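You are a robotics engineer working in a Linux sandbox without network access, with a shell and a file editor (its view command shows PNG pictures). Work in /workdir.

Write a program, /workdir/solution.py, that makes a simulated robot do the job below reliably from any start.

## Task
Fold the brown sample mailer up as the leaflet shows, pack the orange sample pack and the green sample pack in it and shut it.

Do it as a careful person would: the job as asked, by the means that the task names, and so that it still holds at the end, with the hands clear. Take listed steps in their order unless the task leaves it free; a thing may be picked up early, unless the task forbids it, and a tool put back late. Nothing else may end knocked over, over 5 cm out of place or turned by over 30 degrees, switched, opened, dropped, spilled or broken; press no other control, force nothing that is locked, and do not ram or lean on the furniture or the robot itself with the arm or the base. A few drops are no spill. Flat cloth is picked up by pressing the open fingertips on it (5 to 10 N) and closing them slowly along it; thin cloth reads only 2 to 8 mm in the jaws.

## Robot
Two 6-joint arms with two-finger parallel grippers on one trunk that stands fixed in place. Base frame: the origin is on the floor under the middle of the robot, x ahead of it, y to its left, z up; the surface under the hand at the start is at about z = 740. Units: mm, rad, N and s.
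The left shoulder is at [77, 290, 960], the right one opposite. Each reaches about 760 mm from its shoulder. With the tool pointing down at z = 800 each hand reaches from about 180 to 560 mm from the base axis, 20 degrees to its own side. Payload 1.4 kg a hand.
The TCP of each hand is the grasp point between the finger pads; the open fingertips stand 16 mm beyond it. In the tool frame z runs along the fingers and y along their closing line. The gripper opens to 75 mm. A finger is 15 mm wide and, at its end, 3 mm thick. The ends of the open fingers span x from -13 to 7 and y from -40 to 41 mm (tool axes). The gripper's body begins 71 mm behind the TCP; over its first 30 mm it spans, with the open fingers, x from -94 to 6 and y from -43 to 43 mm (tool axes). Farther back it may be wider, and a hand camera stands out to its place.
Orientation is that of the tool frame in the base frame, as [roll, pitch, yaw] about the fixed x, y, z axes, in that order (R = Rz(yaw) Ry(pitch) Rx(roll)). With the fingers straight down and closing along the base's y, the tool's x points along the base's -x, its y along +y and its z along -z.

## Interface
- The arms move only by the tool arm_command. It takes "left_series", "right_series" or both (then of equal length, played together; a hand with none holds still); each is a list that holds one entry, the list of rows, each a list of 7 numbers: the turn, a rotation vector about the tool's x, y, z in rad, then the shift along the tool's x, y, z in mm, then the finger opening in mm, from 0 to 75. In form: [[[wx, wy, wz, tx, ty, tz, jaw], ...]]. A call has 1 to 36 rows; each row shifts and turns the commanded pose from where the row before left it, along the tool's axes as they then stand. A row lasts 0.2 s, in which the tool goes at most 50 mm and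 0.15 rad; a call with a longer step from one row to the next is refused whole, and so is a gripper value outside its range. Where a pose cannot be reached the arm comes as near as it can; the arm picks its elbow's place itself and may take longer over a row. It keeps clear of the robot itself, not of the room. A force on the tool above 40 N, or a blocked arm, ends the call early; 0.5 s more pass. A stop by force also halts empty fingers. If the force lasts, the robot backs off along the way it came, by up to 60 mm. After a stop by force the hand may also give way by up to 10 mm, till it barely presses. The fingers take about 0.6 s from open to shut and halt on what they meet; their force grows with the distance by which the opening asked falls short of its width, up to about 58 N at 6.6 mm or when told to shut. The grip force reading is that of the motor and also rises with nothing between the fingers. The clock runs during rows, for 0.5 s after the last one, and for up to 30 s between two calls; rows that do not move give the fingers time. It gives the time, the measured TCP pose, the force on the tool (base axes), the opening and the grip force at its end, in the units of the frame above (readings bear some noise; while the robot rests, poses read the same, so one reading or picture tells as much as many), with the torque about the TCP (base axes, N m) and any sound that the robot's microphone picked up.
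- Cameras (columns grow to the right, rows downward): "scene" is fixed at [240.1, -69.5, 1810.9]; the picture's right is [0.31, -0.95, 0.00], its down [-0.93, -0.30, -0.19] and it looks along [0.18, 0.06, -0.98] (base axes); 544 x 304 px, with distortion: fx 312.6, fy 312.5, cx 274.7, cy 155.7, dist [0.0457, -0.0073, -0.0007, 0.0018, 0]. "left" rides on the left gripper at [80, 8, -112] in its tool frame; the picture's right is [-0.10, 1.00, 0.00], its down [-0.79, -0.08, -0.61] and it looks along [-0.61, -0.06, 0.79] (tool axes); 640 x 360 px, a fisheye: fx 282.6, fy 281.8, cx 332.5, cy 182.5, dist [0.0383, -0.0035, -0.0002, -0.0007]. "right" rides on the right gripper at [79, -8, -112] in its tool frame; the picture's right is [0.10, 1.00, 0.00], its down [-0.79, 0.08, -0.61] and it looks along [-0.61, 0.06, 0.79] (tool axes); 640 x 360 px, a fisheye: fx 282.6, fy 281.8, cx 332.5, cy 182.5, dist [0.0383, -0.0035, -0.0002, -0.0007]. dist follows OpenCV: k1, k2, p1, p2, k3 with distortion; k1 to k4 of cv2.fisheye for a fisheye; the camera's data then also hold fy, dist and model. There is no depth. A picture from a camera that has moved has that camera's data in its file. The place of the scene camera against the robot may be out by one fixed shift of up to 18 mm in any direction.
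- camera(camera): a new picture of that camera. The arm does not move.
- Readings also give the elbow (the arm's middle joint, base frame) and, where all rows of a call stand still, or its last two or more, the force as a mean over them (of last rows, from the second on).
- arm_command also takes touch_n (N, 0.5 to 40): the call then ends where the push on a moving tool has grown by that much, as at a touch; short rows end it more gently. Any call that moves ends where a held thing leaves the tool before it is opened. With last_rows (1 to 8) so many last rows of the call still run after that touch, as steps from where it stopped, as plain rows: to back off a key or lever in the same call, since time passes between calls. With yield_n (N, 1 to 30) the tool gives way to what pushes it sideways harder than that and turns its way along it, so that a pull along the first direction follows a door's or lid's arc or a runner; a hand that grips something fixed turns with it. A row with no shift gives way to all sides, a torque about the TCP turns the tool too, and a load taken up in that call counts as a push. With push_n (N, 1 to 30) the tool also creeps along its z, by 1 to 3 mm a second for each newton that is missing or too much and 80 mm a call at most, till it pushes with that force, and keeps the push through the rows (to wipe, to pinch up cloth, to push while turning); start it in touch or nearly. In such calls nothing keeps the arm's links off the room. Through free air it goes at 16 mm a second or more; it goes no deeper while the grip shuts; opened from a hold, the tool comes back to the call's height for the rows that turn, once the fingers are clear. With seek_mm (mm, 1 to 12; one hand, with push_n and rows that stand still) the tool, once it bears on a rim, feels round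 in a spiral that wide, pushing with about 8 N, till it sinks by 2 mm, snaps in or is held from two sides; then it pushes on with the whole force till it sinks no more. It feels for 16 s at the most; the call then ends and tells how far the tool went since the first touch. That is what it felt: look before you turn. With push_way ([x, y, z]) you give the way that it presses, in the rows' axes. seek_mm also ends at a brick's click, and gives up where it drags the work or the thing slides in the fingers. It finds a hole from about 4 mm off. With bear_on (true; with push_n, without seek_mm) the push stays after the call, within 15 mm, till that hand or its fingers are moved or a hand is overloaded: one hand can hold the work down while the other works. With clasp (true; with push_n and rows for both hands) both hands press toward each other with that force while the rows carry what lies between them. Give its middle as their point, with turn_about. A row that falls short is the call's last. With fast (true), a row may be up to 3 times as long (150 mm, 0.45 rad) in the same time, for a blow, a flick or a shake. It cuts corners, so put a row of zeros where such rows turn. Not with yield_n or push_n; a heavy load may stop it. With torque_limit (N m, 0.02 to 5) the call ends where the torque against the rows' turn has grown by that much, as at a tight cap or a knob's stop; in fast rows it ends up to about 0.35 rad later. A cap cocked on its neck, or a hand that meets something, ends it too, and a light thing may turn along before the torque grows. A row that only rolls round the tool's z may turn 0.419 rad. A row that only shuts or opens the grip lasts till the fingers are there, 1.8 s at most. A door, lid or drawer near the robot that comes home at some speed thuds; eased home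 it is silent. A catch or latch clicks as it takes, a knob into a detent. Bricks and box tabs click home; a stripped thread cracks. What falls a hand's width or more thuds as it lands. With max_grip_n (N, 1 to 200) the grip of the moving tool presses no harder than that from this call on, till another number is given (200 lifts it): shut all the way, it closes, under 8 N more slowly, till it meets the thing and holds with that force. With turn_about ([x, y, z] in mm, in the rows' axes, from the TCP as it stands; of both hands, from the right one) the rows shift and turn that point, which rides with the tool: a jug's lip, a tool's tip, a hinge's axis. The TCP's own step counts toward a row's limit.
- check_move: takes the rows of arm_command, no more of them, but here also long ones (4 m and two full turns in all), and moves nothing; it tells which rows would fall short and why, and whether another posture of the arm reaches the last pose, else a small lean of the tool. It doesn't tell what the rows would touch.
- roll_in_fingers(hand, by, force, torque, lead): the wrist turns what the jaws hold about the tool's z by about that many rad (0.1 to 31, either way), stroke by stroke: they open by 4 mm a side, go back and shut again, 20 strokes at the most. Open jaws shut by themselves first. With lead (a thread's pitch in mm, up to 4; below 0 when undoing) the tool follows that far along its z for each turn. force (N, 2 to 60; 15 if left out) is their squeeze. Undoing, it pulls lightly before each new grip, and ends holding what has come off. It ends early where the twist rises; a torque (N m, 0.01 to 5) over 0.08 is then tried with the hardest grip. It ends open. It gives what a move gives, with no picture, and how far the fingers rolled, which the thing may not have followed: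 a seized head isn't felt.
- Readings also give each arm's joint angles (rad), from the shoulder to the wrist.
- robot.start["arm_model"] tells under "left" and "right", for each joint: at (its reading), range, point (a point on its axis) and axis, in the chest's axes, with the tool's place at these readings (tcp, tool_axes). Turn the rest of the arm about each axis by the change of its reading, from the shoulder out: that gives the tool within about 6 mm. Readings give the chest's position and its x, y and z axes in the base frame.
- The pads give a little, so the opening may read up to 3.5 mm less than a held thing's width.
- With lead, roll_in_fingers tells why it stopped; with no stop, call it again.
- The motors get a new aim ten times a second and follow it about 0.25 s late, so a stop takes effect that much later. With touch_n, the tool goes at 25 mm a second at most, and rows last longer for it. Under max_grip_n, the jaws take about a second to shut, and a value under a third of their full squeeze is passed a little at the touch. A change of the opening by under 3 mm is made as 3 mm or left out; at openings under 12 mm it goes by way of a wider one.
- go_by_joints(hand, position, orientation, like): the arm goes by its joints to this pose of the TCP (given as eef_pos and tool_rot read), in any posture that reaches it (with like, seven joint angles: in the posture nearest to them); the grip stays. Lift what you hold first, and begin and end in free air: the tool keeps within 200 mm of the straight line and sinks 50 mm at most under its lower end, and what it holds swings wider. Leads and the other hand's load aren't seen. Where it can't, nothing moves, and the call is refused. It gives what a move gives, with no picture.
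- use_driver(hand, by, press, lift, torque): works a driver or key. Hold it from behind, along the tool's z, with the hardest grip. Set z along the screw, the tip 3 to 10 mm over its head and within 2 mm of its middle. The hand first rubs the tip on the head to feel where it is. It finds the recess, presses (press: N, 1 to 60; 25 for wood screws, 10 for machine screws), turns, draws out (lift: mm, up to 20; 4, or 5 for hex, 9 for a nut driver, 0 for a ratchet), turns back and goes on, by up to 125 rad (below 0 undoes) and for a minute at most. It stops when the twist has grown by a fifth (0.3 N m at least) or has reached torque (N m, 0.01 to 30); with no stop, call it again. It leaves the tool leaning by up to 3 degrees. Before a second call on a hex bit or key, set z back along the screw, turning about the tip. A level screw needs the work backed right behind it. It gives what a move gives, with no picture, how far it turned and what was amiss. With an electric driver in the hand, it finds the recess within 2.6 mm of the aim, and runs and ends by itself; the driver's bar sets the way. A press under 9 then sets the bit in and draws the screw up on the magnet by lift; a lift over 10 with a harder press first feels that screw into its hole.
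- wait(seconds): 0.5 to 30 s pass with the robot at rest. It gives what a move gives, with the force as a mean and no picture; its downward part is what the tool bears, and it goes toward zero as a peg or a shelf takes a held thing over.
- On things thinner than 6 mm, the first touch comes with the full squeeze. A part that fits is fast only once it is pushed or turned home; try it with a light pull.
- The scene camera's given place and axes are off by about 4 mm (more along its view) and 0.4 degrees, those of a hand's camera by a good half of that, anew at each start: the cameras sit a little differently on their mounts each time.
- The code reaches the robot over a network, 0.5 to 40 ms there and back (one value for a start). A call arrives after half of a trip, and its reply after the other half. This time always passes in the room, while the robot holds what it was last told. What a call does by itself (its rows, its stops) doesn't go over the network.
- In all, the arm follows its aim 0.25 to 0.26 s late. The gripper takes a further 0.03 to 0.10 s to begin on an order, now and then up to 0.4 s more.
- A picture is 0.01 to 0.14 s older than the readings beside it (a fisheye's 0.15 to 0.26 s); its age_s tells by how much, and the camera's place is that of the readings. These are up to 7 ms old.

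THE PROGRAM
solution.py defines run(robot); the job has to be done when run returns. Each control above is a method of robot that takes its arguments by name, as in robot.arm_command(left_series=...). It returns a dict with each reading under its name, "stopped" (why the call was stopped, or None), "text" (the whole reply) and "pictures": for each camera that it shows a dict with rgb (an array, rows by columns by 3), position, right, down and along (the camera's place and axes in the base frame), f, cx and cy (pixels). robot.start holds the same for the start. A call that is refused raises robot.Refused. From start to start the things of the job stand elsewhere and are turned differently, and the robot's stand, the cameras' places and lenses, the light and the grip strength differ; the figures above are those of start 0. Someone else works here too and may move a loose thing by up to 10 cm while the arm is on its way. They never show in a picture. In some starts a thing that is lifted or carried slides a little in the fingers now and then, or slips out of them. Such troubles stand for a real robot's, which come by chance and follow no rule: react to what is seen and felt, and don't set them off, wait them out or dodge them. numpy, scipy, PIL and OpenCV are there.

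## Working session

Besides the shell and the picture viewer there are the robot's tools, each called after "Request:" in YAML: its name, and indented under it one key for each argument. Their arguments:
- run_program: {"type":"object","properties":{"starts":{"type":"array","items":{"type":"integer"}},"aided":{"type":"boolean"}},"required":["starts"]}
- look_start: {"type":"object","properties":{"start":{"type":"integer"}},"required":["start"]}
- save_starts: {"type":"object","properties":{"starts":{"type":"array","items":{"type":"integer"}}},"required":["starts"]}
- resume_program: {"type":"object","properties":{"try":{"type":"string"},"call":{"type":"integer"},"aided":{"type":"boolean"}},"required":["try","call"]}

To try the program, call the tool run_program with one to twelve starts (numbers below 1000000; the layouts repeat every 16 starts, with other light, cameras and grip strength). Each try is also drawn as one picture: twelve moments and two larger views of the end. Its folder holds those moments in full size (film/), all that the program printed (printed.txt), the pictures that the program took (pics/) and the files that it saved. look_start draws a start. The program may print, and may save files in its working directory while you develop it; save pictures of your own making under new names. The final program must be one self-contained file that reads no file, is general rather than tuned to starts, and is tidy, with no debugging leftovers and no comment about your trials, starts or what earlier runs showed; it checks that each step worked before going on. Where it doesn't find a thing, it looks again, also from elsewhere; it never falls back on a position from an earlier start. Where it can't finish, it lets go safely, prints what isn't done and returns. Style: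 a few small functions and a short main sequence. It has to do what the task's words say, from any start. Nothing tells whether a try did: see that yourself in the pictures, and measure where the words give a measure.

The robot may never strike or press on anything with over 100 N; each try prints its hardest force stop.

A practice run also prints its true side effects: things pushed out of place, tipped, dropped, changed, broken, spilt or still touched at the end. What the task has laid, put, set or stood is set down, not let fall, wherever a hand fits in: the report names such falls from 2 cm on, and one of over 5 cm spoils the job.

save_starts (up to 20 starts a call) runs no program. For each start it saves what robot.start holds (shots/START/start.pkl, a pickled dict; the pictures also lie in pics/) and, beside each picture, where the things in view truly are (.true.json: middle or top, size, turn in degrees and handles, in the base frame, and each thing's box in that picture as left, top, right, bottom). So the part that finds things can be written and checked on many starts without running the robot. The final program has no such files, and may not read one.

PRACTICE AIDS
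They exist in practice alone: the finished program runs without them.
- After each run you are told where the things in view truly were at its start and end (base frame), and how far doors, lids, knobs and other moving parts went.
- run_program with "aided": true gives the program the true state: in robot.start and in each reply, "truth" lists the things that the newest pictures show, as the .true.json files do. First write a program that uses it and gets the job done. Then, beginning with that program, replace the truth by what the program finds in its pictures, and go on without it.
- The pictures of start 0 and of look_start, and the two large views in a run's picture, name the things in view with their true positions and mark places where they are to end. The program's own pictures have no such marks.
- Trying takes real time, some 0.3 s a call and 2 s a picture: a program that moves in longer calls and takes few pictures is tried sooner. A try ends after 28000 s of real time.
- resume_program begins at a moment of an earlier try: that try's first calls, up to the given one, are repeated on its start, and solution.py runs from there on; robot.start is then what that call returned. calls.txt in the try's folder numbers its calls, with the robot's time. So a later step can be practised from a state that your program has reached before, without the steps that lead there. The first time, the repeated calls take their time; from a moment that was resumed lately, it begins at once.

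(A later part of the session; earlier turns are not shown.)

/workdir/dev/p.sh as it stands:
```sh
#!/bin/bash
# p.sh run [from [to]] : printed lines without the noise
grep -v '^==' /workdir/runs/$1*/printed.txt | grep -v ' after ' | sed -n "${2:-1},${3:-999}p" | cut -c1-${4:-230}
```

Request:
resume_program:
  try: "057_start15"
  call: 95
  aided: true

```text
start 15: the program ran to its end; ended at 256 s after 50 calls; force stops 1, the hardest at 43 N; side effects: sample mailer is still touched; picture: runs/065_start15/film.png
truly, at the start (base frame, mm): brown sample mailer middle [391.0, 93.0, 741.0], turned -108.0 degrees; orange sample pack middle [458.0, 483.0, 749.0], turned 11.0 degrees; brown sample mailer inside top [394.0, 92.0, 743.0], turned -108.0 degrees; green sample pack middle [363.0, -279.0, 749.0], turned 155.0 degrees; brown sample mailer right inner wall middle [331.0, -96.0, 741.0], turned to 0.0 degrees (shut 90.0, open 0.0); brown sample mailer right wall top middle [341.0, -64.0, 741.0], turned to 0.0 degrees (shut 90.0, open 0.0); brown sample mailer right outer wall middle [352.0, -31.0, 741.0], turned to 0.0 degrees (shut 90.0, open 0.0); brown sample mailer left front ear middle [340.0, 238.0, 741.0], turned to -0.0 degrees (shut 90.0, open 0.0); brown sample mailer right front ear middle [266.0, 4.0, 741.0], turned to -0.0 degrees (shut 90.0, open 0.0); brown sample mailer right back ear middle [441.0, -51.0, 741.0], turned to 0.0 degrees (shut 90.0, open 0.0); brown sample mailer left outer wall middle [430.0, 217.0, 741.0], turned to 0.0 degrees (shut 90.0, open 0.0); brown sample mailer front wall middle [302.0, 121.0, 741.0], turned to 0.0 degrees (shut 90.0, open 0.0); brown sample mailer left wall top middle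 [440.0, 251.0, 741.0], turned to 0.0 degrees (shut 90.0, open 0.0); brown sample mailer left inner wall middle [451.0, 283.0, 741.0], turned to 0.0 degrees (shut 90.0, open 0.0); brown sample mailer right lid wing middle [534.0, -68.0, 741.0], turned to 0.0 degrees (shut 90.0, open 0.0); brown sample mailer left back ear middle [515.0, 183.0, 741.0], turned to 0.0 degrees (shut 90.0, open 0.0)
truly, at the end (base frame, mm): brown sample mailer middle [434.0, 9.0, 741.0], turned -116.0 degrees; orange sample pack middle [458.0, 483.0, 749.0], turned 11.0 degrees; brown sample mailer inside top [438.0, 7.0, 743.0], turned -116.0 degrees; green sample pack middle [363.0, -279.0, 749.0], turned 155.0 degrees; brown sample mailer front wall middle [351.0, 49.0, 748.0], turned to 11.4 degrees (shut 90.0, open 0.0); brown sample mailer left front ear middle [406.0, 158.0, 747.0], turned to -0.8 degrees (shut 90.0, open 0.0); brown sample mailer right front ear middle [299.0, -62.0, 748.0], turned to 1.2 degrees (shut 90.0, open 0.0); brown sample mailer right outer wall middle [378.0, -108.0, 742.0], turned to 0.0 degrees (shut 90.0, open 0.0); brown sample mailer back wall middle [489.0, -18.0, 773.0], turned to 92.2 degrees (shut 90.0, open 0.0); brown sample mailer right wall top middle [362.0, -140.0, 742.0], turned to 0.0 degrees (shut 90.0, open 0.0); brown sample mailer right back ear middle [455.0, -130.0, 772.0], turned to -41.8 degrees (shut 90.0, open 0.0); brown sample mailer lid middle [485.0, -16.0, 864.0], turned to 0.8 degrees (shut 90.0, open 0.0); brown sample mailer right lid wing middle [436.0, -115.0, 865.0], turned to -0.1 degrees (shut 90.0, open 0.0); brown sample mailer left outer wall middle [491.0, 126.0, 742.0], turned to 0.1 degrees (shut 90.0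, open 0.0); brown sample mailer right inner wall middle [348.0, -170.0, 749.0], turned to 13.4 degrees (shut 90.0, open 0.0); brown sample mailer left wall top middle [506.0, 157.0, 742.0], turned to -0.8 degrees (shut 90.0, open 0.0)
truly, parts that move: brown sample mailer right inner wall turns from 90 (shut) to 0 (open) degrees: 0 at the start, 0 to 13.4 on the way, 13.4 at the end; brown sample mailer right wall top turns from 90 (shut) to 0 (open) degrees: 0 at the start, -0.2 to 0 on the way, 0 at the end; brown sample mailer right outer wall turns from 90 (shut) to 0 (open) degrees: 0 at the start, 0 to 2.2 on the way, 0 at the end; brown sample mailer left front ear turns from 90 (shut) to 0 (open) degrees: -0 at the start, -0.8 to 1.1 on the way, -0.8 at the end; brown sample mailer right front ear turns from 90 (shut) to 0 (open) degrees: -0 at the start, -0 to 1.4 on the way, 1.2 at the end; brown sample mailer right back ear turns from 90 (shut) to 0 (open) degrees: 0 at the start, -74.6 to 1 on the way, -41.8 at the end; brown sample mailer left outer wall turns from 90 (shut) to 0 (open) degrees: 0 at the start, 0 to 0.6 on the way, 0.1 at the end; brown sample mailer front wall turns from 90 (shut) to 0 (open) degrees: 0 at the start, 0 to 16.1 on the way, 11.4 at the end
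ssed: L[ 8. -23. 17.4] e[-18. 6.9 -7.5] f[-4 2 18] g0/42 |box [-0.4 0. 0.1] z0 t0| Ri=13 F=11 B=161 RFe=1 LBe=-72 RBe=-72 lid=1 Lw=1
113 dwelt: L[ 8.8 -23.8 19.5] e[-17.1 6.1 -5.4] f[-2 3 8] g0/42 |box [-0.4 0. 0.1] z0 t0| Ri=13 F=11 B=160 RFe=1 LBe=-74 RBe=-74 lid=1 Lw=1
116 out: |box [-0.4 0. 0.1] z1 t0| Ri=13 F=11 B=98 RFe=1 LBe=-41 RBe=-41 lid=1 Lw=1
117 after back2: |box [-0.4 0. 0.1] z1 t0| Ri=13 F=11 B=98 RFe=1 LBe=-41 RBe=-41 lid=1 Lw=1
== front1 call 117 t 201.5
120 hold: R[ 19.9 -59.5 -2.5] e[ -4.1 -4.5 -10.7] f[ 1 -1 22] g0/42 |box [0.9 1. 0.8] z0 t0| Ri=13 F=11 B=93 RFe=1 LBe=-41 RBe=-41 lid=1 Lw=1
125 up: L[-49.9 32.8 58.8] e[6.2 0.8 3.6] f[-1 1 2] g0/42 |box [10.6 3.5 -6.2] z0 t0| Ri=13 F=16 B=93 RFe=1 RBe=-41 lid=1 Lw=1
127 over: L[-21.3 33.9 38. ] e[ 3.3 1.9 -0.5] f[-2 2 2] g0/42 |box [10.6 3.5 -6.2] z0 t0| Ri=13 F=16 B=93 RFe=1 RBe=-41 lid=1 Lw=1
-5 129 pressed: L[-18.6 38.8 22.5] e[-1.4 6.8 -5.5] f[-2 3 2] g0/41 |box [10.6 3.5 -6.2] z0 t0| Ri=13 F=16 B=93 RFe=1 RBe=-41 lid=1
132 dwelt: L[-20.7 38.8 22.1] e[-3.5 6.8 -5.9] f[-1 1 -1] g0/42 |box [10.6 3.5 -6.2] z0 t0| Ri=13 F=16 B=93 RFe=1 RBe=-41 lid=1
134 out: L[-76.5 32.6 53.8] e[ 1. 0.6 -0.5] f[ 0 1 -2] g0/41 |box [10.6 3.5 -6.2] z0 t0| Ri=13 F=16 B=93 RFe=1 RBe=-41 lid=1
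137 after front1: |box [10.5 3.4 -6.1] z0 t0| Ri=13 F=16 B=93 RFe=1 RBe=-41 lid=1 Lw=1
== ears(c,'left') call 137 t 238.0
141 hold: R[-16. -34.7 0.8] e[-6. -9.7 -7.9] f[-2 2 27] g70/0 |box [11.7 5.1 -5.3] z0 t0| Li=13 F=16 B=93 RFe=1 RBe=-41 lid=1 Lw=1
  [call 145 stopped: stopped in row 11 (left hand): the force on the tool passed it]
621, in ears
    anchor(c,OTHER[h]); front_ear(c,h); back_ear(c,h)
                        ~~~~~~~~~^^^^^
  File "solution.py", line 688, in front_ear
    c.go(h,*[P(e,40,np.interp(e,[0,60,100,top],[40,70,70,40*sn(top)+3.5])) for e in np.linspace(0,top,15)],speed=60,rest=3); show(c,'ear',[h],[h]); dwell(c,6)
    ~~~~^^^^^^^^^^^^^^^^^^^^^^^^^^^^^^^^^^^^^^^^^^^^^^^^^^^^^^^^^^^^^^^^^^^^^^^^^^^^^^^^^^^^^^^^^^^^^^^^^^^^^^^^^^^^^^^^^^^
  File "solution.py", line 420, in go
    self.play({hand: self.line(hand, stops, speed)}, rest, **options)
    ~~~~~~~~~^^^^^^^^^^^^^^^^^^^^^^^^^^^^^^^^^^^^^^^^^^^^^^^^^^^^^^^^
  File "solution.py", line 415, in play
    raise Failed("a move was stopped: " + stop)
<run_path>.Failed: a move was stopped: stopped in row 11 (left hand): the force on the tool passed its limit at 43 N (the readings are from after the stop); the commanded pose is now the measured one
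```

```bash
cd /workdir && dev/p.sh 065 1 9 170
```

```text
98 hold: R[ -27.4 -159.9 0.3] e[-7.4 -3.9 -7.3] f[-4 -7 28] g57/0 |box [-0.6 0.3 0. ] z1 t1| Ri=13 F=11 B=45 lid=1 Lw=2
18 14 13 12 10 7 3 0 110 pressed: L[ 8. -23. 17.4] e[-18. 6.9 -7.5] f[-4 2 18] g0/42 |box [-0.4 0. 0.1] z0 t0| Ri=13 F=11 B=161 RFe=1 LBe=-72 RBe=-72 lid=1 Lw=1
113 dwelt: L[ 8.8 -23.8 19.5] e[-17.1 6.1 -5.4] f[-2 3 8] g0/42 |box [-0.4 0. 0.1] z0 t0| Ri=13 F=11 B=160 RFe=1 LBe=-74 RBe=-74 lid=1 Lw=1
116 out: |box [-0.4 0. 0.1] z1 t0| Ri=13 F=11 B=98 RFe=1 LBe=-41 RBe=-41 lid=1 Lw=1
120 hold: R[ 19.9 -59.5 -2.5] e[ -4.1 -4.5 -10.7] f[ 1 -1 22] g0/42 |box [0.9 1. 0.8] z0 t0| Ri=13 F=11 B=93 RFe=1 LBe=-41 RBe=-41 lid=1 Lw=1
125 up: L[-49.9 32.8 58.8] e[6.2 0.8 3.6] f[-1 1 2] g0/42 |box [10.6 3.5 -6.2] z0 t0| Ri=13 F=16 B=93 RFe=1 RBe=-41 lid=1 Lw=1
127 over: L[-21.3 33.9 38. ] e[ 3.3 1.9 -0.5] f[-2 2 2] g0/42 |box [10.6 3.5 -6.2] z0 t0| Ri=13 F=16 B=93 RFe=1 RBe=-41 lid=1 Lw=1
-5 129 pressed: L[-18.6 38.8 22.5] e[-1.4 6.8 -5.5] f[-2 3 2] g0/41 |box [10.6 3.5 -6.2] z0 t0| Ri=13 F=16 B=93 RFe=1 RBe=-41 lid=1
132 dwelt: L[-20.7 38.8 22.1] e[-3.5 6.8 -5.9] f[-1 1 -1] g0/42 |box [10.6 3.5 -6.2] z0 t0| Ri=13 F=16 B=93 RFe=1 RBe=-41 lid=1
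```

```bash
cd /workdir && ls && wc -l src/*.py dev/*.py && cat dev/exp.py
```

```text
dev
pics
runs
shots
solution.py
src
start0
v
   145 src/a_geom.py
    33 src/b_mailer.py
   103 src/b_vision.py
   229 src/c_motion.py
    19 dev/Q.py
    26 dev/base0.py
    51 dev/bot.py
    11 dev/build.py
    18 dev/c1.py
    18 dev/c2.py
    25 dev/c3.py
    35 dev/c4.py
    11 dev/c5.py
    25 dev/cam.py
    10 dev/crop.py
    53 dev/dry.py
     4 dev/e.py
   136 dev/exp.py
   381 dev/exp_old.py
    30 dev/fit0.py
    60 dev/harness.py
    20 dev/k1.py
    13 dev/k2.py
    42 dev/kin.py
     2 dev/load.py
    27 dev/model.py
    12 dev/mont.py
     5 dev/q.py
    24 dev/t1.py
    17 dev/t10.py
    12 dev/t11.py
    24 dev/t2.py
    40 dev/t3.py
    10 dev/t4.py
    31 dev/t5.py
    17 dev/t6.py
    10 dev/t7.py
    15 dev/t8.py
    32 dev/t9.py
     5 dev/tidy.py
  1781 total

def begin(c):
    park(c,'left','right')
    pic=c.picture('scene'); place,score=find_blank(pic,given_pose(pic))
    c.place=true_place(c.robot.truth); c.place_weight=np.array([3,3,1])
    calibrate(c); print()
def sn(a): return np.sin(np.radians(a))
def cs(a): return np.cos(np.radians(a))
def sync(c):
    if c.robot.truth: c.place=true_place(c.robot.truth)
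def hold(c,h,u,v,R,f=20,j=0,z=3,high=100):
    c.travel(**{h:at([u,v,high],R,j)})
    c.go(h,at([u,v,z+6],R,j),at([u,v,z+1],R,j),at([u,v,z],R,j,push=(0,0,-f))); show(c,'hold',[h])
def up(c,h,z=100):
    p,R=c.aim(h); j=c.arms[h].jaw
    c.go(h,(p+[0,0,1],R,j,FREE),(np.r_[p[:2],z],R,j,FREE))
def pinch(c,h,crease,az,L,yaw,pitch,top=44,grip=10,f=22):
    sync(c); d=np.array([cs(az),sn(az),0]); s=int(np.sign(tool(yaw)[:,1]@d)); j=min(75,L+11); o=np.array([*crease,0.]); Z=np.array([0,0,1.])
    T=lambda r:tool(yaw,pitch-max(r,0)*0.3,s*r); R=T(-3)
    park(c,OTHER[h]); c.travel(**{h:at(o+d*(L+8)+80*Z,R,j,s)}); c.go(h,at(o+d*(L+8)+4*Z,R,j,s),max_grip_n=200); c.settle(h,1.0)
    c.go(h,at(o+d*(L+7),R,j,s),at(o+d*(L+1.5),R,j,s,-2*Z),speed=15)
    c.go(h,at(o+d*(L-j-1.5)+3*Z,R,j,-s,-f*Z),speed=25)
    g=c.grip(h,0,grip); show(c,'shut',[h])
    c.go(h,*[at(o-d*(1.5+4*max(0,1-r/30))+3*Z,T(r),L+3-r/8,-s,-f*Z,True) for r in np.linspace(0,top,7)],speed=40); show(c,'rolled',[h],[h])
    c.go(h,at(o-d*1.5+3*Z,T(top),L,-s,-8*Z,True)); c.go(h,at(o-d*1.5+4*Z,T(top),75,-s),rest=2,max_grip_n=200)
    c.go(h,at(o+d*L/2+70*Z,R,75)); show(c,'up',[h])
def back1(c):
    sync(c); h='right'; v=-15; T=lambda r:tool(90,-25,r)
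    c.go(h,at([-106,v,30],T(-12),75,1),at([-106,v,12],T(-12),75,1,(0,0,-3)),at([-106,v,3],T(-12),75,1,(0,0,-12)),speed=50); show(c,'seesaw',[h])
    c.travel(left=fork(25,75,185)); c.go('left',fork(4.5,75,170),fork(4.5,75),speed=80); show(c,'under',['left'],['left'])
    c.go('left',fork(22),speed=60); show(c,'deep',['left'],['left'])
    c.go(h,at([-30,v,3],T(0),75,-1,(0,0,-18)),at([-30,v,3],T(22),75,-1,(0,0,-24)),speed=40); show(c,'held',[h],['left'])
    h='left'
    c.go(h,*[fork(a) for a in range(25,86,5)],speed=90); show(c,'top',[h],[h]); dwell(c,5)
    c.go(h,*[fork(a) for a in range(80,44,-5)],speed=150); show(c,'out',[h],[h])
def back2(c,top=153):
    h='right'; up(c,h,70); R=tool(88,-45); c.angles.update(back=48)
    sync(c); hold(c,h,-20,-156,R,22,58,high=70); sync(c); h='left'
    c.go(h,fork(40,40),fork(40,40,170),behind(42,205,150,78),behind(36,200,110,78),behind(36,200,55,78))
    c.go(h,*[behind(b,np.interp(b,[90,135],[200,170]),np.interp(b,[100,135],[55,20]),np.interp(b,[50,85,130],[78,65,12])) for b in range(40,136,5)],speed=110); c.angles.update(back=135)
    c.go(h,behind(136,90,-20,12,2),behind(137,52,-30,12,4),speed=60,rest=2); c.angles.update(back=153)
    press_wall(c,h,lambda b,f:behind(b,48,-30,12,f),top); c.angles.update(back=92)
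    c.go(h,behind(135,60,-30,12),behind(130,170,20,12),*[behind(b,200,55,np.interp(b,[50,85,130],[78,65,12])) for b in range(120,69,-10)],behind(70,200,150,65),speed=150); show(c,'out',[],['left','scene'])
OTHER={'left':'right','right':'left'}
def inner_pinches(c):
    for h,s in SIDE.items(): pinch(c,h,(-10,168*s),90*s,59.8,0,-8,34,11,24)
def spot(name,p,**ang):
    o,R=fold({k.replace('_',' '):v for k,v in ang.items()})[name]; return o+R@p
def ears(c,h):
    clear(c,h)
    anchor(c,OTHER[h]); front_ear(c,h); back_ear(c,h)
def front0(c): pinch(c,'right',(-61.5,35),180,62.5,90,-14,45,12,25)
def front1(c,top=154):
    c.angles.update(back=95); up(c,'right',90); sync(c); R=ry(-14)@tool(88,-45)
    hold(c,'right',24,-55,R,24,high=70); sync(c)
    h='left'; v=32
    def P(a,f=4,off=0):
        w=np.clip((a-50)/40,0,1); r=62-11*w; R=tool(-90,-16,np.interp(a,[30,90,130,155],[12,42,42,25]))
        return at([-61.5-r*cs(a)-(3.5+off)*sn(a),v,max(1.5,1.5+r*sn(a)-14*(1-w)-(1.5+off)*cs(a)*w)],R,push=f*np.array([1-w+w*sn(a),0,w*cs(a)]))
    R=P(0)[1]; c.travel(left=at([0,240,130],tool(-45,-35))); c.travel(left=at([-135,v+30,50],R))
    c.go(h,at([-131,v,10],R)); c.go(h,at([-131,v,2],R),*[P(a) for a in np.arange(10,101,5)],speed=50); show(c,'up',[h],[h])
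    c.go(h,*[P(a) for a in np.arange(105,141,5)],speed=50); show(c,'over',[h],[h]); press_wall(c,h,P,top)
    c.go(h,*[P(a,0,8) for a in np.arange(145,75,-10)],speed=80); show(c,'out',[h],[h]); c.angles.update(front=92)
    up(c,h); clear(c,'right')
def rails(c,h):
    s=SIDE[h]; R=tool(80*s,50); o=OTHER[h]; know(c); B=c.angles['back']; c.angles[h+' outer']=10
    up(c,h,170); c.travel(**{h:at([-50,100*s,190],tool(0),75)}); c.travel(**{h:at([0,40*s,150],R,75)})
    def ear(B,f=0,dv=0,dz=0,lean=12):
        p=spot(h+' back ear',[116,s*133.8,1.5],**{'back':B,h+' back ear':70}); return at(p+[4,s*(dv-22),dz],ry(lean)@R,75,-s,(0,0,-f))
    c.go(h,ear(B,0,-45,50),ear(B,0,-15,25),ear(B,0,0,8)); c.settle(h,1.0); show(c,'over',[h],[h])
    c.go(h,ear(B,0,0,1),ear(B,4),speed=30); c.go(h,*[ear(a,5) for a in np.linspace(B,84,6)],speed=30); show(c,'drag',[h],[h])
    P=lambda u,v,z,j,f: at([u,v*s,z],R,j,0,(0,0,-f))
    c.go(h,P(-3,85,62,75,8),speed=30); show(c,'land',[h],[h]); c.go(h,P(4,72,64,75,10),speed=30); show(c,'in',[h],[h]); c.angles.update(front=75,back=75)
    up(c,o,140); c.travel(**{o:flap(-s,55,180)}); c.go(o,flap(-s,25,170),*sweep(-s)); show(c,'on',[h],[h,o])
    c.go(h,P(4,68,61,55,12),P(4,66,56,40,13),P(4,66,52,30,14),speed=8); show(c,'shut',[h],[h]); c.angles.update(front=90,back=90)
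def crease_side(c,h,top=110):
    s=SIDE[h]; c.travel(**{h:flap(s,30,165)}); c.go(h,flap(s,1.5,142),flap(s,1.5,112),speed=60)
    c.go(h,*[flap(s,a,np.interp(a,[20,90],[112,70])) for a in range(5,top+1,5)],speed=80); show(c,'up',[h],[h])
    c.go(h,*[flap(s,a,np.interp(a,[50,110],[105,80])) for a in range(top-10,34,-10)]); show(c,'out',[h],[h]); c.angles.update({h+' outer':45,h+' inner':16})
    c.go(h,flap(s,35,170),flap(s,60,180),speed=150)
def know(c):
    for k in ('scene','left','right'):
        c.picture(k); A=angles(c)
        for n in PANELS:
            w=n.split(); key={'front':'F','back':'B','tuck':'T'}.get(n,n) if len(w)==1 else w[0][0].upper()+{'front':'Fe','back':'Be','wing':'w','outer':'o','rim':'t','inner':'i'}[w[1]]
            if key in A: c.angles[n]=A[key]
    sync(c)
def roll(c,h):
    s=SIDE[h]; o=OTHER[h]; sync(c)
    c.go(h,*roll_path(s,[(81,111,101,28),(69,107,107,27),(60,99,112,25),(52,89,114,23),(47,78,113,22),(46,64,112,20)]),speed=50); show(c,180,[h],[o])
    c.go(h,*roll_path(s,[(48,49,110,16),(55,35,104,12),(66,23,102,8),(78,15,102,4),(86,12,101,0)]),speed=40); show(c,270,[h],[o])
    R=tool(0,-47); P=lambda z,f=0: at([22,94*s,z],R,13,0,(0,0,-f))
    c.go(h,P(9),P(7,8),speed=20); show(c,'pressed',[h],[o]); c.go(h,P(6,14),speed=20); show(c,'pressed',[h],[o]); c.grip(h,0,20); show(c,'sq',[h],[o])
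def roll_path(s,pts,u=20):
    return [at([u,s*v,z],tool(0,-47,-r*s),(w-v)/cs(r),-s) for v,z,w,r in pts]
def anchor(c,h):
    s=SIDE[h]; c.travel(**{h:at([-40,130*s,130],tool(-40*s,-35),70)})
    hold(c,h,-10,25*s,tool(0,-28,-4*s),20,70,high=110); sync(c)
def flap(s,a,r,u=-3,pitch=-22): return at([u,s*(101+r*cs(a)),r*sn(a)],tool(0,pitch,-s*np.interp(a,[0,30,90],[40,50,30])))
def side_prep(c,h): ears(c,h); crease_side(c,h,110)
def poke(c,h):
    s=SIDE[h]; sync(c); R=ry(-12)@tool(-85*s,-30); c.travel(**{h:at([-20,200*s,160],R,45)})
    c.go(h,at([-3,128*s,80],R,45),at([-3,124*s,38],R,45),at([-3,100*s,38],R,45)); show(c,'poke',[h],[h]); c.go(h,at([-3,118*s,45],R,45),at([-20,150*s,150],R,0)); show(c,'poked',[h],[h])
def sweep(s): return [flap(s,25,115)]+[flap(s,a,np.interp(a,[40,90],[115,108]),*np.array([-3,-22])+np.array([20,-25])*(a-40)/50) for a in (40,50,60,70,80,87)]
def dwell(c,t=8): c.state=c.robot.wait(seconds=t)
def fork(a,jaw=26,v=70,r=140,B=None,lag=8):
    R=tool(0,-9-(v-70)/7+np.interp(a,[60,140],[0,8]),-np.interp(a,[50,110,140],[81,68,66]))@rz(max(a-lag,3)); B=a if B is None else B
    p=np.array([61.5+63*cs(B)+(r-63)*cs(a),v,63*sn(B)+(r-63)*sn(a)])
    return p-R@[6.5,jaw/2,0],R,jaw,FREE
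def behind(b,r,v,roll,f=0,off=0):
    R=tool(0,-roll/5-max(v-60,0)/10,-roll); p=np.array([61.5+r*cs(b)+(1.5+off)*sn(b),v,1.5+r*sn(b)-(1.5+off)*cs(b)])
    return p-R@[np.interp(b,[90,120],[6.5,6.5]),0,0],R,0,np.r_[-min(f,4)*0.4,0,-f,0,0,0]
def front_ear(c,h,top=153):
    s=SIDE[h]; R=tool(-88*s,-45); sync(c)
    def P(e,r=40,j=75,z=16,off=0):
        return np.array([-61.5+r*sn(e)-(off+1.5)*cs(e)-2.7*(e<90),s*(94.8+r*cs(e)+(off+1.5)*sn(e)),z])-R@[-6.5,s*j/2,0],R,j,FREE
    c.travel(**{h:at([0,240*s,130],tool(-45*s,-35))}); c.travel(**{h:P(-60,75,0,90)}); c.go(h,P(-60,70,0),P(-45,52,0),P(-20,42,20),P(0,40,40))
    c.go(h,*[P(e,40,np.interp(e,[0,60,100,top],[40,70,70,40*sn(top)+3.5])) for e in np.linspace(0,top,15)],speed=60,rest=3); show(c,'ear',[h],[h]); dwell(c,6)
    c.go(h,*[P(e,40,70,off=3) for e in (130,110,90,70)],P(60,60,70,100)); show(c,'out',[],[h]); c.angles[h+' front ear']=90
def back_ear(c,h,top=156):
    s=SIDE[h]; sync(c)
    def P(e,r=44,z=24,off=0):
        R=tool(0,-np.interp(e,[60,120],[18,24]),-72*s)
        return np.array([61.5-r*sn(e)+(off+1.5)*cs(e),s*(94.8+r*cs(e)+(off+1.5)*sn(e)),z])-R@[np.interp(e,[90,120],[6.5,-6.5]),0,0],R,0,FREE
    c.travel(**{h:P(10,110,70)}); c.go(h,P(-35,95),P(-62,72),P(-50,55),P(-20,46))
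    c.go(h,*[P(e) for e in np.linspace(0,top,15)],speed=60,rest=3); show(c,'ear',[h],[h]); dwell(c,6)
    c.go(h,*[P(e,off=3) for e in (130,110,90,70)],P(40,80,50)); show(c,'out',[],[h]); c.angles[h+' back ear']=90
def press_wall(c,h,P,top):
    for f in np.arange(8,24,0.8):
        c.go(h,P(top,f),speed=30)
        dz=c.tip(h)[0][2]+0.43*c.state[h+'_wrist_force'][2]-c.aim(h)[0][2]; print('%.0f'%dz,end=' ')
        if dz<1.5: break
    show(c,'pressed',[h],[h]); c.go(h,P(top,6)); dwell(c,7); show(c,'dwelt',[h],[h])
def clear(c,h):
    p,R=c.aim(h); j=c.arms[h].jaw; z=max(p[2],85)
    c.go(h,(p+[0,0,1],R,j,FREE),(np.array([min(p[0],0),p[1],z]),R,j,FREE),(np.array([-35,170*SIDE[h],z+30]),R,j,FREE),speed=150)
```

```bash
cd /workdir && cat src/a_geom.py src/b_mailer.py src/c_motion.py
```

```text
import re

import cv2
import numpy as np
from scipy.ndimage import map_coordinates
from scipy.optimize import least_squares
from scipy.spatial.transform import Rotation

# ---------------------------------------------------------------- geometry

SIDE = {"left": 1, "right": -1}
TABLE = 740.0
CARD = 3.0
DOWN = np.diag([-1.0, 1.0, -1.0])
TIP = np.array([0.0, 0.0, 16.0])
norm = np.linalg.norm


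def turn(vector):
    return Rotation.from_rotvec(vector).as_matrix()


def turn_vector(R):
    return Rotation.from_matrix(R).as_rotvec()


def rx(deg):
    c, s = np.cos(np.radians(deg)), np.sin(np.radians(deg))
    return np.array([[1, 0, 0], [0, c, -s], [0, s, c]])


def ry(deg):
    c, s = np.cos(np.radians(deg)), np.sin(np.radians(deg))
    return np.array([[c, 0, s], [0, 1, 0], [-s, 0, c]])


def rz(deg):
    c, s = np.cos(np.radians(deg)), np.sin(np.radians(deg))
    return np.array([[c, -s, 0], [s, c, 0], [0, 0, 1]])


def compose(a, b):
    """Poses are pairs (position, rotation matrix); b is given in a's frame."""
    return a[0] + a[1] @ b[0], a[1] @ b[1]


def inverse(a):
    return -a[1].T @ a[0], a[1].T


# ---------------------------------------------------------------- arm model (joint angles in degrees)

JOINT_MIN = np.array([-148.0, -88, 2, -88, 2, -118])
JOINT_MAX = np.array([173.0, 118, 175, 88, 178, 118])
FLANGE = np.array([[0, 0, 1.0], [0, 1, 0], [-1, 0, 0]])


def chain(side, q):
    """The TCP pose, and a point on and the direction of each joint's axis."""
    r1 = rz(-side * q[0])
    r2 = r1 @ ry(q[1])
    r3 = r2 @ ry(q[2] - 90)
    r4 = r3 @ ry(q[3])
    r5 = r4 @ rz(side * (q[4] - 90))
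    r6 = r5 @ rx(-side * q[5])
    points = np.cumsum([[60, 300 * side, 960], r1 @ [20, 0, 0], r2 @ [0, 0, 264], r3 @ [245, 0, 60],
                        r4 @ [74, 0, 0], [0, 0, 0]], axis=0)
    axes = np.array([[0, 0, -side], r1[:, 1], r1[:, 1], r1[:, 1], side * r4[:, 2], -side * r5[:, 0]])
    return (points[5] + r6 @ [166.3, 0, -44], r6 @ FLANGE), points, axes


def joints_for(side, pose):
    """Joint angles for a TCP pose, and the room left to the nearest limit (below 0: out of reach)."""
    p, R = pose
    wrist = p - R @ [44, 0, 166.3] - [60, 300 * side, 960]
    heading = np.degrees(np.arctan2(wrist[1], wrist[0]))
    M = rz(-heading) @ R @ FLANGE.T
    yaw, pitch = np.degrees([np.arcsin(np.clip(M[1, 0], -1, 1)), np.arctan2(-M[2, 0], M[0, 0])])
    M = rz(-yaw) @ ry(-pitch) @ M
    roll = np.degrees(np.arctan2(M[2, 1], M[1, 1]))
    r, _, z = [np.hypot(wrist[0], wrist[1]) - 20, 0, wrist[2]] - ry(pitch) @ [74, 0, 0]
    a, b = 264.0, np.hypot(245, 60)
    d = np.hypot(r, z)
    shoulder = np.degrees(np.arctan2(r, z) - np.arccos(np.clip((a * a + d * d - b * b) / (2 * a * d), -1, 1)))
    elbow = np.degrees(np.arccos(np.clip((d * d - a * a - b * b) / (2 * a * b), -1, 1)) + np.arctan2(60, 245))
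    q = np.array([-side * heading, shoulder, elbow, pitch - shoulder - elbow + 90, 90 + side * yaw, -side * roll])
    return q, min((q - JOINT_MIN).min(), (JOINT_MAX - q).min(), a + b - d)


def error_modes(side, q):
    """Columns: how each possible flaw of the arm shifts (mm) and turns (rad) the TCP."""
    (p, R), points, axes = chain(side, q)

    def twist(axis, centre):
        return np.radians(np.r_[np.cross(axis, p - centre), axis])

    masses = [1.25, 0.85, 0.46, 0.35, 0.6]
    centres = np.vstack([(points[1:4] + points[2:5]) / 2, points[4] + np.outer([20, 75], R[:, 2])])
    load = [axes[i] @ np.cross(masses[i - 1:] @ (centres[i - 1:] - points[i]), [0, 0, -0.00981]) for i in (1, 2, 3)]
    offsets = [twist(a, c) for a, c in zip(axes, points)]
    shifts = [np.r_[a, 0, 0, 0] for a in [*R.T, *np.eye(3)]]
    leans = [twist(a, p) for a in R.T[:2]] + [twist(a, [350, 100 * side, 800]) for a in np.eye(3)]
    return np.array(offsets + shifts + leans + [offsets[i + 1] * (load[i] - m) for i, m in enumerate((7, 4, 0))]).T


ERROR_MEAN = np.r_[np.zeros(15), -1.3, 0, 0.1, 0.2, 0.6]
ERROR_SPREAD = np.r_[0.7, 1, 1.2, 2, 2, 3, [2.5] * 3, [6] * 3, 1.5, 1.5, 0.8, 0.8, 0.8, 0.07, 0.2, 0.5]


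# ---------------------------------------------------------------- cameras

def given_pose(pic):
    u, _, v = np.linalg.svd(np.array([pic["right"], pic["down"], pic["along"]], float).T)
    return np.array(pic["position"], float), u @ v


def project(pic, pose, points):
    X, k = (np.asarray(points, float) - pose[0]) @ pose[1], pic["dist"]
    if pic["model"] == "fisheye":
        r = np.hypot(X[..., 0], X[..., 1]) + 1e-9
        t = np.arctan2(r, X[..., 2])
        g = t * np.polyval([*k[::-1], 1], np.minimum(t, 1.6) ** 2) / r
        x, y = X[..., 0] * g, X[..., 1] * g
    else:
        a, b = X[..., 0] / np.maximum(X[..., 2], 1), X[..., 1] / np.maximum(X[..., 2], 1)
        r2 = np.minimum(a * a + b * b, 3)
        g = np.polyval([k[4], k[1], k[0], 1], r2)
        x = a * g + 2 * k[2] * a * b + k[3] * (r2 + 2 * a * a)
        y = b * g + 2 * k[3] * a * b + k[2] * (r2 + 2 * b * b)
    return np.stack([x * pic["f"] + pic["cx"], y * pic["fy"] + pic["cy"]], -1)


def rays(pic, pose, pixels):
    K = np.array([[pic["f"], 0, pic["cx"]], [0, pic["fy"], pic["cy"]], [0, 0, 1]])
    undistort = cv2.fisheye.undistortPoints if pic["model"] == "fisheye" else cv2.undistortPoints
    flat = undistort(np.array(pixels, float).reshape(-1, 1, 2), K, np.array(pic["dist"], float)).reshape(-1, 2)
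    return np.c_[flat, np.ones(len(flat))] @ pose[1].T


def top_view(pic, pose, xs, ys, z):
    """The picture as it falls on a level plane: rows follow xs, columns ys."""
    X, Y = np.meshgrid(xs, ys, indexing="ij")
    uv = project(pic, pose, np.stack([X, Y, np.full(X.shape, z)], -1)).astype(np.float32)
    return cv2.remap(pic["rgb"], uv[..., 0], uv[..., 1], cv2.INTER_LINEAR)


# ---------------------------------------------------------------- the mailer
# Mailer frame: origin on the table under the middle of the floor panel, u toward the lid, v to the left.
# A panel: the one it hangs on, a point of their crease, the way from the crease into it, its outline when flat.

def mirrored(half):
    return half + [(u, -v) for u, v in half[::-1]]


EAR = [(65, 94.8), (122.3, 94.8), (119.7, 127.3), (106.3, 151.3), (68, 151.3), (65, 148)]
WING = [(127.5, 86.7), (127.5, 93), (129, 98), (138, 112.5), (157.5, 129.2), (178.3, 140.4), (218.2, 140.4), (237.6, 86.7)]
PANELS = {"floor": (None, (0, 0), (1, 0), mirrored([(-61.5, 98.2), (61.5, 98.2)])),
          "front": ("floor", (-61.5, 0), (-1, 0), mirrored([(-113.5, 3), (-117, 8), (-124, 10), (-124, 94.8), (-61.5, 94.8)])),
          "back": ("floor", (61.5, 0), (1, 0), mirrored([(61.5, 94.8), (124.6, 94.8)])),
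          "lid": ("back", (124.6, 0), (1, 0), mirrored([(124.6, 86.7), (244, 86.7)])),
          "tuck": ("lid", (244, 0), (1, 0), mirrored([(244, 82.8), (284, 81.8), (295, 74.6), (300.4, 62.5)]))}
for _hand, _side in SIDE.items():
    for _name, _parent, _crease, _outline in (
            ("front ear", "front", 94.8, [(-u, v) for u, v in EAR]), ("back ear", "back", 94.8, EAR), ("wing", "lid", 86.7, WING),
            ("outer", "floor", 98.2, [(-63, 98.2), (-63, 161), (63, 161), (63, 98.2)]),
            ("rim", _hand + " outer", 161, [(-59.1, 161), (-58.8, 168), (58.8, 168), (59.1, 161)]),
            ("inner", _hand + " rim", 168, [(-58.8, 168), (-56, 227.8), (56, 227.8), (58.8, 168)])):
        PANELS[_hand + " " + _name] = _parent, (0, _crease * _side), (0, _side), [(u, v * _side) for u, v in _outline]


def fold(angles):
    """Each panel's pose (from its flat place to its folded one) at these crease angles; those left out are 0."""
    poses = {None: (np.zeros(3), np.eye(3))}
    for name, (parent, crease, way, _) in PANELS.items():
        R, pivot = turn(np.radians(angles.get(name, 0)) * np.array([way[1], -way[0], 0])), np.array([*crease, CARD / 2])
        poses[name] = compose(poses[parent], (pivot - R @ pivot, R))
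    return poses


# ---------------------------------------------------------------- moving the hands

FRICTION = np.array([0.05, 0.27, 0.25, 0.52, 0.53, 0.5])
STIFFNESS = np.radians([240e3, 240e3, 240e3, 15e3, 15e3, 9e3])
FREE = np.zeros(6)


class Failed(Exception):
    pass


class Arm:
    """What one arm was last told, and how its true pose differs from the one that it reads."""

    def __init__(self, hand, state):
        self.hand, self.side = hand, SIDE[hand]
        self.flaws, self.mount = ERROR_MEAN.copy(), MOUNT[hand]
        self.jaw = float(np.clip(state[hand + "_finger_gap"], 0, 75))
        self.restart(state)

    def restart(self, state):
        self.told = self.read(state)
        self.q = joints_for(self.side, self.told)[0]
        self.lead, self.trim = np.zeros(6), np.zeros(3)
        self.aim, self.load = self.true(self.told), FREE

    def read(self, state):
        return (np.array(state[self.hand + "_eef_pos"], float),
                Rotation.from_euler("xyz", state[self.hand + "_tool_rot"]).as_matrix())

    def error(self, pose):
        return error_modes(self.side, joints_for(self.side, pose)[0]) @ self.flaws

    def true(self, read):
        e = self.error(read)
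        return read[0] + e[:3], turn(e[3:]) @ read[1]

    def reading_for(self, pose):
        read = pose
        for _ in range(2):
            e = self.error(read)
            read = pose[0] - e[:3], turn(-e[3:]) @ pose[1]
        return read

    def row(self, pose, jaw, load):
        """The next row toward a true pose; each joint is led by as much as friction and the load hold it back."""
        p, R = self.reading_for(pose)
        q = joints_for(self.side, (p + self.trim, R))[0]
        self.lead = np.clip(self.lead + (q - self.q) / 0.15, -1, 1)
        _, points, axes = chain(self.side, q)
        ahead = FRICTION * self.lead + np.c_[np.cross(axes, p - points), axes] @ load / STIFFNESS
        told = chain(self.side, np.clip(q + ahead, JOINT_MIN + 0.5, JOINT_MAX - 0.5))[0]
        shift, R = compose(inverse(self.told), told)
        w = turn_vector(R)
        shift, w = shift / max(1, norm(shift) / 49), w / max(1, norm(w) / 0.148)
        self.told = compose(self.told, (shift, turn(w)))
        self.q, self.aim, self.jaw, self.load = q, pose, jaw, load
        return [float(x) for x in (*w, *shift, jaw)]


class Cell:
    """The two arms and the mailer's place. Hand poses are those of the fingertips' middle in the mailer frame."""

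    def __init__(self, robot):
        self.robot, self.state = robot, robot.start
        self.arms = {hand: Arm(hand, robot.start) for hand in SIDE}
        self.place, self.angles = np.array([350.0, 0, 0]), {}

    def frame(self, place=None):
        x, y, yaw = self.place if place is None else place
        return np.array([x, y, TABLE]), rz(yaw)

    def to_base(self, p, R):
        return compose(self.frame(), (np.asarray(p, float) - R @ TIP, R))

    def from_base(self, pose):
        p, R = compose(inverse(self.frame()), pose)
        return p + R @ TIP, R

    def aim(self, hand):
        return self.from_base(self.arms[hand].aim)

    def tip(self, hand):
        arm = self.arms[hand]
        return self.from_base(arm.true(arm.read(self.state)))

    def line(self, hand, stops, speed=100):
        """Rows' poses, openings and loads on straight lines through the stops."""
        arm, path = self.arms[hand], []
        (p0, R0), jaw0, load0 = self.aim(hand), arm.jaw, arm.load
        for p, R, jaw, load in stops:
            w, load = turn_vector(R0.T @ R), (load.reshape(2, 3) @ self.frame()[1].T).ravel()
            n = int(max(norm(p - p0) / (0.2 * speed), norm(w) / min(0.11, 0.002 * speed), norm((load - load0)[:3]) / 8))
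            for t in np.arange(1, n + 2) / (n + 1):
                path.append((self.to_base(p0 + (p - p0) * t, R0 @ turn(w * t)), jaw0 + (jaw - jaw0) * t,
                             load0 + (load - load0) * t))
            p0, R0, jaw0, load0 = p, R, jaw, load
        return path

    def swing(self, hand, pose, jaw):
        """Rows' poses that go by the joints to a TCP pose in the base frame."""
        arm = self.arms[hand]
        q0, q1 = (joints_for(arm.side, arm.reading_for(p))[0] for p in (arm.aim, pose))
        n = 1
        while True:
            poses = [chain(arm.side, q0 + (q1 - q0) * i / n)[0] for i in range(n + 1)]
            longest = max(max(norm(a[0] - b[0]) / 38, norm(turn_vector(a[1].T @ b[1])) / 0.115)
                          for a, b in zip(poses, poses[1:]))
            if longest <= 1:
                return [(arm.true(p), jaw, FREE) for p in poses[1:]]
            n = int(n * longest) + 1

    def play(self, paths, rest=0, **options):
        for hand, path in paths.items():
            for pose, _, _ in path:
                q, room = joints_for(SIDE[hand], self.arms[hand].reading_for(pose))
                if room < 0 and not getattr(self.robot.__class__, 'dry', 0):  # DEV
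                    print("LIMIT", hand, q.round(), room.round(1), self.from_base(pose)[0].round())  # DEV
                    raise Failed("the %s hand does not reach there" % hand)
        first, n = 0, max(map(len, paths.values())) + rest
        while first < n:
            series = {hand + "_series": [[self.arms[hand].row(*path[min(i, len(path) - 1)])
                                          for i in range(first, min(n, first + 36))]] for hand, path in paths.items()}
            self.state = self.robot.arm_command(**series, **options)
            stop = self.state["stopped"] or ("out of reach" if "out of reach" in self.state["text"] else "")
            for hand, arm in self.arms.items() if stop else ():
                paths.setdefault(hand, [(arm.aim, arm.jaw, arm.load)])
                arm.restart(self.state)
            if "left the tool" in stop:
                first += int(re.search(r"row (\d+)|$", stop).group(1) or 36)
                n = max(n, first + 2)
            elif stop:
                raise Failed("a move was stopped: " + stop)
            else:
                first += 36

    def go(self, hand, *stops, speed=100, rest=0, **options):
        self.play({hand: self.line(hand, stops, speed)}, rest, **options)

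    def travel(self, **stops):
        self.play({hand: self.swing(hand, self.to_base(p, R), jaw) for hand, (p, R, jaw, _) in stops.items()})

    def grip(self, hand, jaw, force=200):
        arm = self.arms[hand]
        self.play({hand: [(arm.aim, jaw, arm.load)]}, rest=2, max_grip_n=force)
        return self.state[hand + "_finger_gap"]

    def settle(self, hand, within=0.8, axes=(1, 1, 1)):
        """Trim the command till the fingertips rest where they are aimed."""
        arm = self.arms[hand]
        for _ in range(4):
            miss = (self.aim(hand)[0] - self.tip(hand)[0]) * axes
            if norm(miss) < within:
                break
            arm.trim = np.clip(arm.trim + 0.9 * self.frame()[1] @ miss, -8, 8)
            self.play({hand: [(arm.aim, arm.jaw, arm.load)]}, rest=1)

    def picture(self, camera):
        return self.robot.camera(camera=camera)["pictures"][camera]


def tool(yaw, pitch=0, roll=0):
    """Fingers down with the camera on the -u side, then leaned (pitch > 0: the tips toward the camera's side;
    roll > 0: the tips to the left as the camera sees it) and turned about the vertical."""
    return rz(yaw) @ rx(roll) @ ry(pitch) @ DOWN


def at(point, R, gap=0, finger=0, push=(0, 0, 0), shut=False):
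    """A stop that puts a fingertip (finger: 1 or -1 along the tool's y, 0 for both) over the point with its lowest
    corner at the point's height, and pushes there with the given force."""
    tip = R @ [0, finger * (gap / 2 + 1.4), 0]
    sag = 6.5 * abs(R[2, 0]) + (1.4 if finger else gap / 2 + 2.8) * abs(R[2, 1])
    return np.add(point, [0, 0, sag]) - tip, R, 0 if shut else gap, np.r_[push, np.cross(tip + R @ TIP, push)]


def park(cell, *hands):
    cell.play({h: cell.swing(h, (np.array([290.0, 420 * SIDE[h], 970]), DOWN), 75) for h in hands})


def calibrate(cell):
    """Look at the flat blank from several poses of each hand; fit the arms' flaws and the blank's place."""
    points, normals = edge_samples([OUTLINE] + SLOTS)
    centre = compose(cell.frame(), (np.array([40.0, 0, 0]), DOWN))[0]
    views = []
    for hand, arm in cell.arms.items():
        shots = []
        for yaw, pitch, roll, distance in ((-90, -10, 0, 290), (-85, 15, 0, 260), (-40, 0, -20, 280), (0, 10, 0, 250),
                                           (50, 10, -20, 260), (70, 20, 0, 250)):
            R = tool(yaw * arm.side, pitch, roll * arm.side)
            p = centre - R @ [-0.42, 0, 0.9] * distance - R @ arm.mount[0]
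            p[2] = max(p[2], TABLE + 80)
            for _ in range(40):
                if joints_for(arm.side, (p, R))[1] > 6:
                    cell.play({hand: cell.swing(hand, (p, R), 75)}, rest=2)
                    shots.append((cell.picture(hand), arm.read(cell.state)))
                    break
                p[:2] += 0.02 * ([200, 300 * arm.side] - p[:2])
        park(cell, hand)
        arm.mount = camera_mount(hand, [pic for pic, _ in shots])
        for pic, read in shots:
            guess = compose(inverse(cell.frame()), compose(arm.true(read), arm.mount))
            _, matches = fit_camera(pic, guess, points, normals)
            print(hand, len(matches[0]), end="; ")  # DEV
            if len(matches[0]) > 90:
                views.append((hand, pic, read, error_modes(arm.side, joints_for(arm.side, read)[0]), matches))
                adjust(cell, views)


def adjust(cell, views):
    n = len(ERROR_MEAN)

    def flaws(x, hand):
        return ERROR_MEAN + ERROR_SPREAD * (x[3:3 + n] if hand == "left" else x[3 + n:])

    def residuals(x):
        out = [x[3:], x[:3] * cell.place_weight]
        for hand, pic, read, modes, (points, uv, normals) in views:
            e = modes @ flaws(x, hand)
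            camera = compose((read[0] + e[:3], turn(e[3:]) @ read[1]), cell.arms[hand].mount)
            camera = compose(inverse(cell.frame(cell.place + x[:3])), camera)
            out.append(((project(pic, camera, points) - uv) * normals).sum(1) / 2.5)
        return np.concatenate(out)

    x = least_squares(residuals, np.zeros(3 + 2 * n)).x
    cell.place = cell.place + x[:3]
    for hand, arm in cell.arms.items():
        arm.flaws = flaws(x, hand)
```

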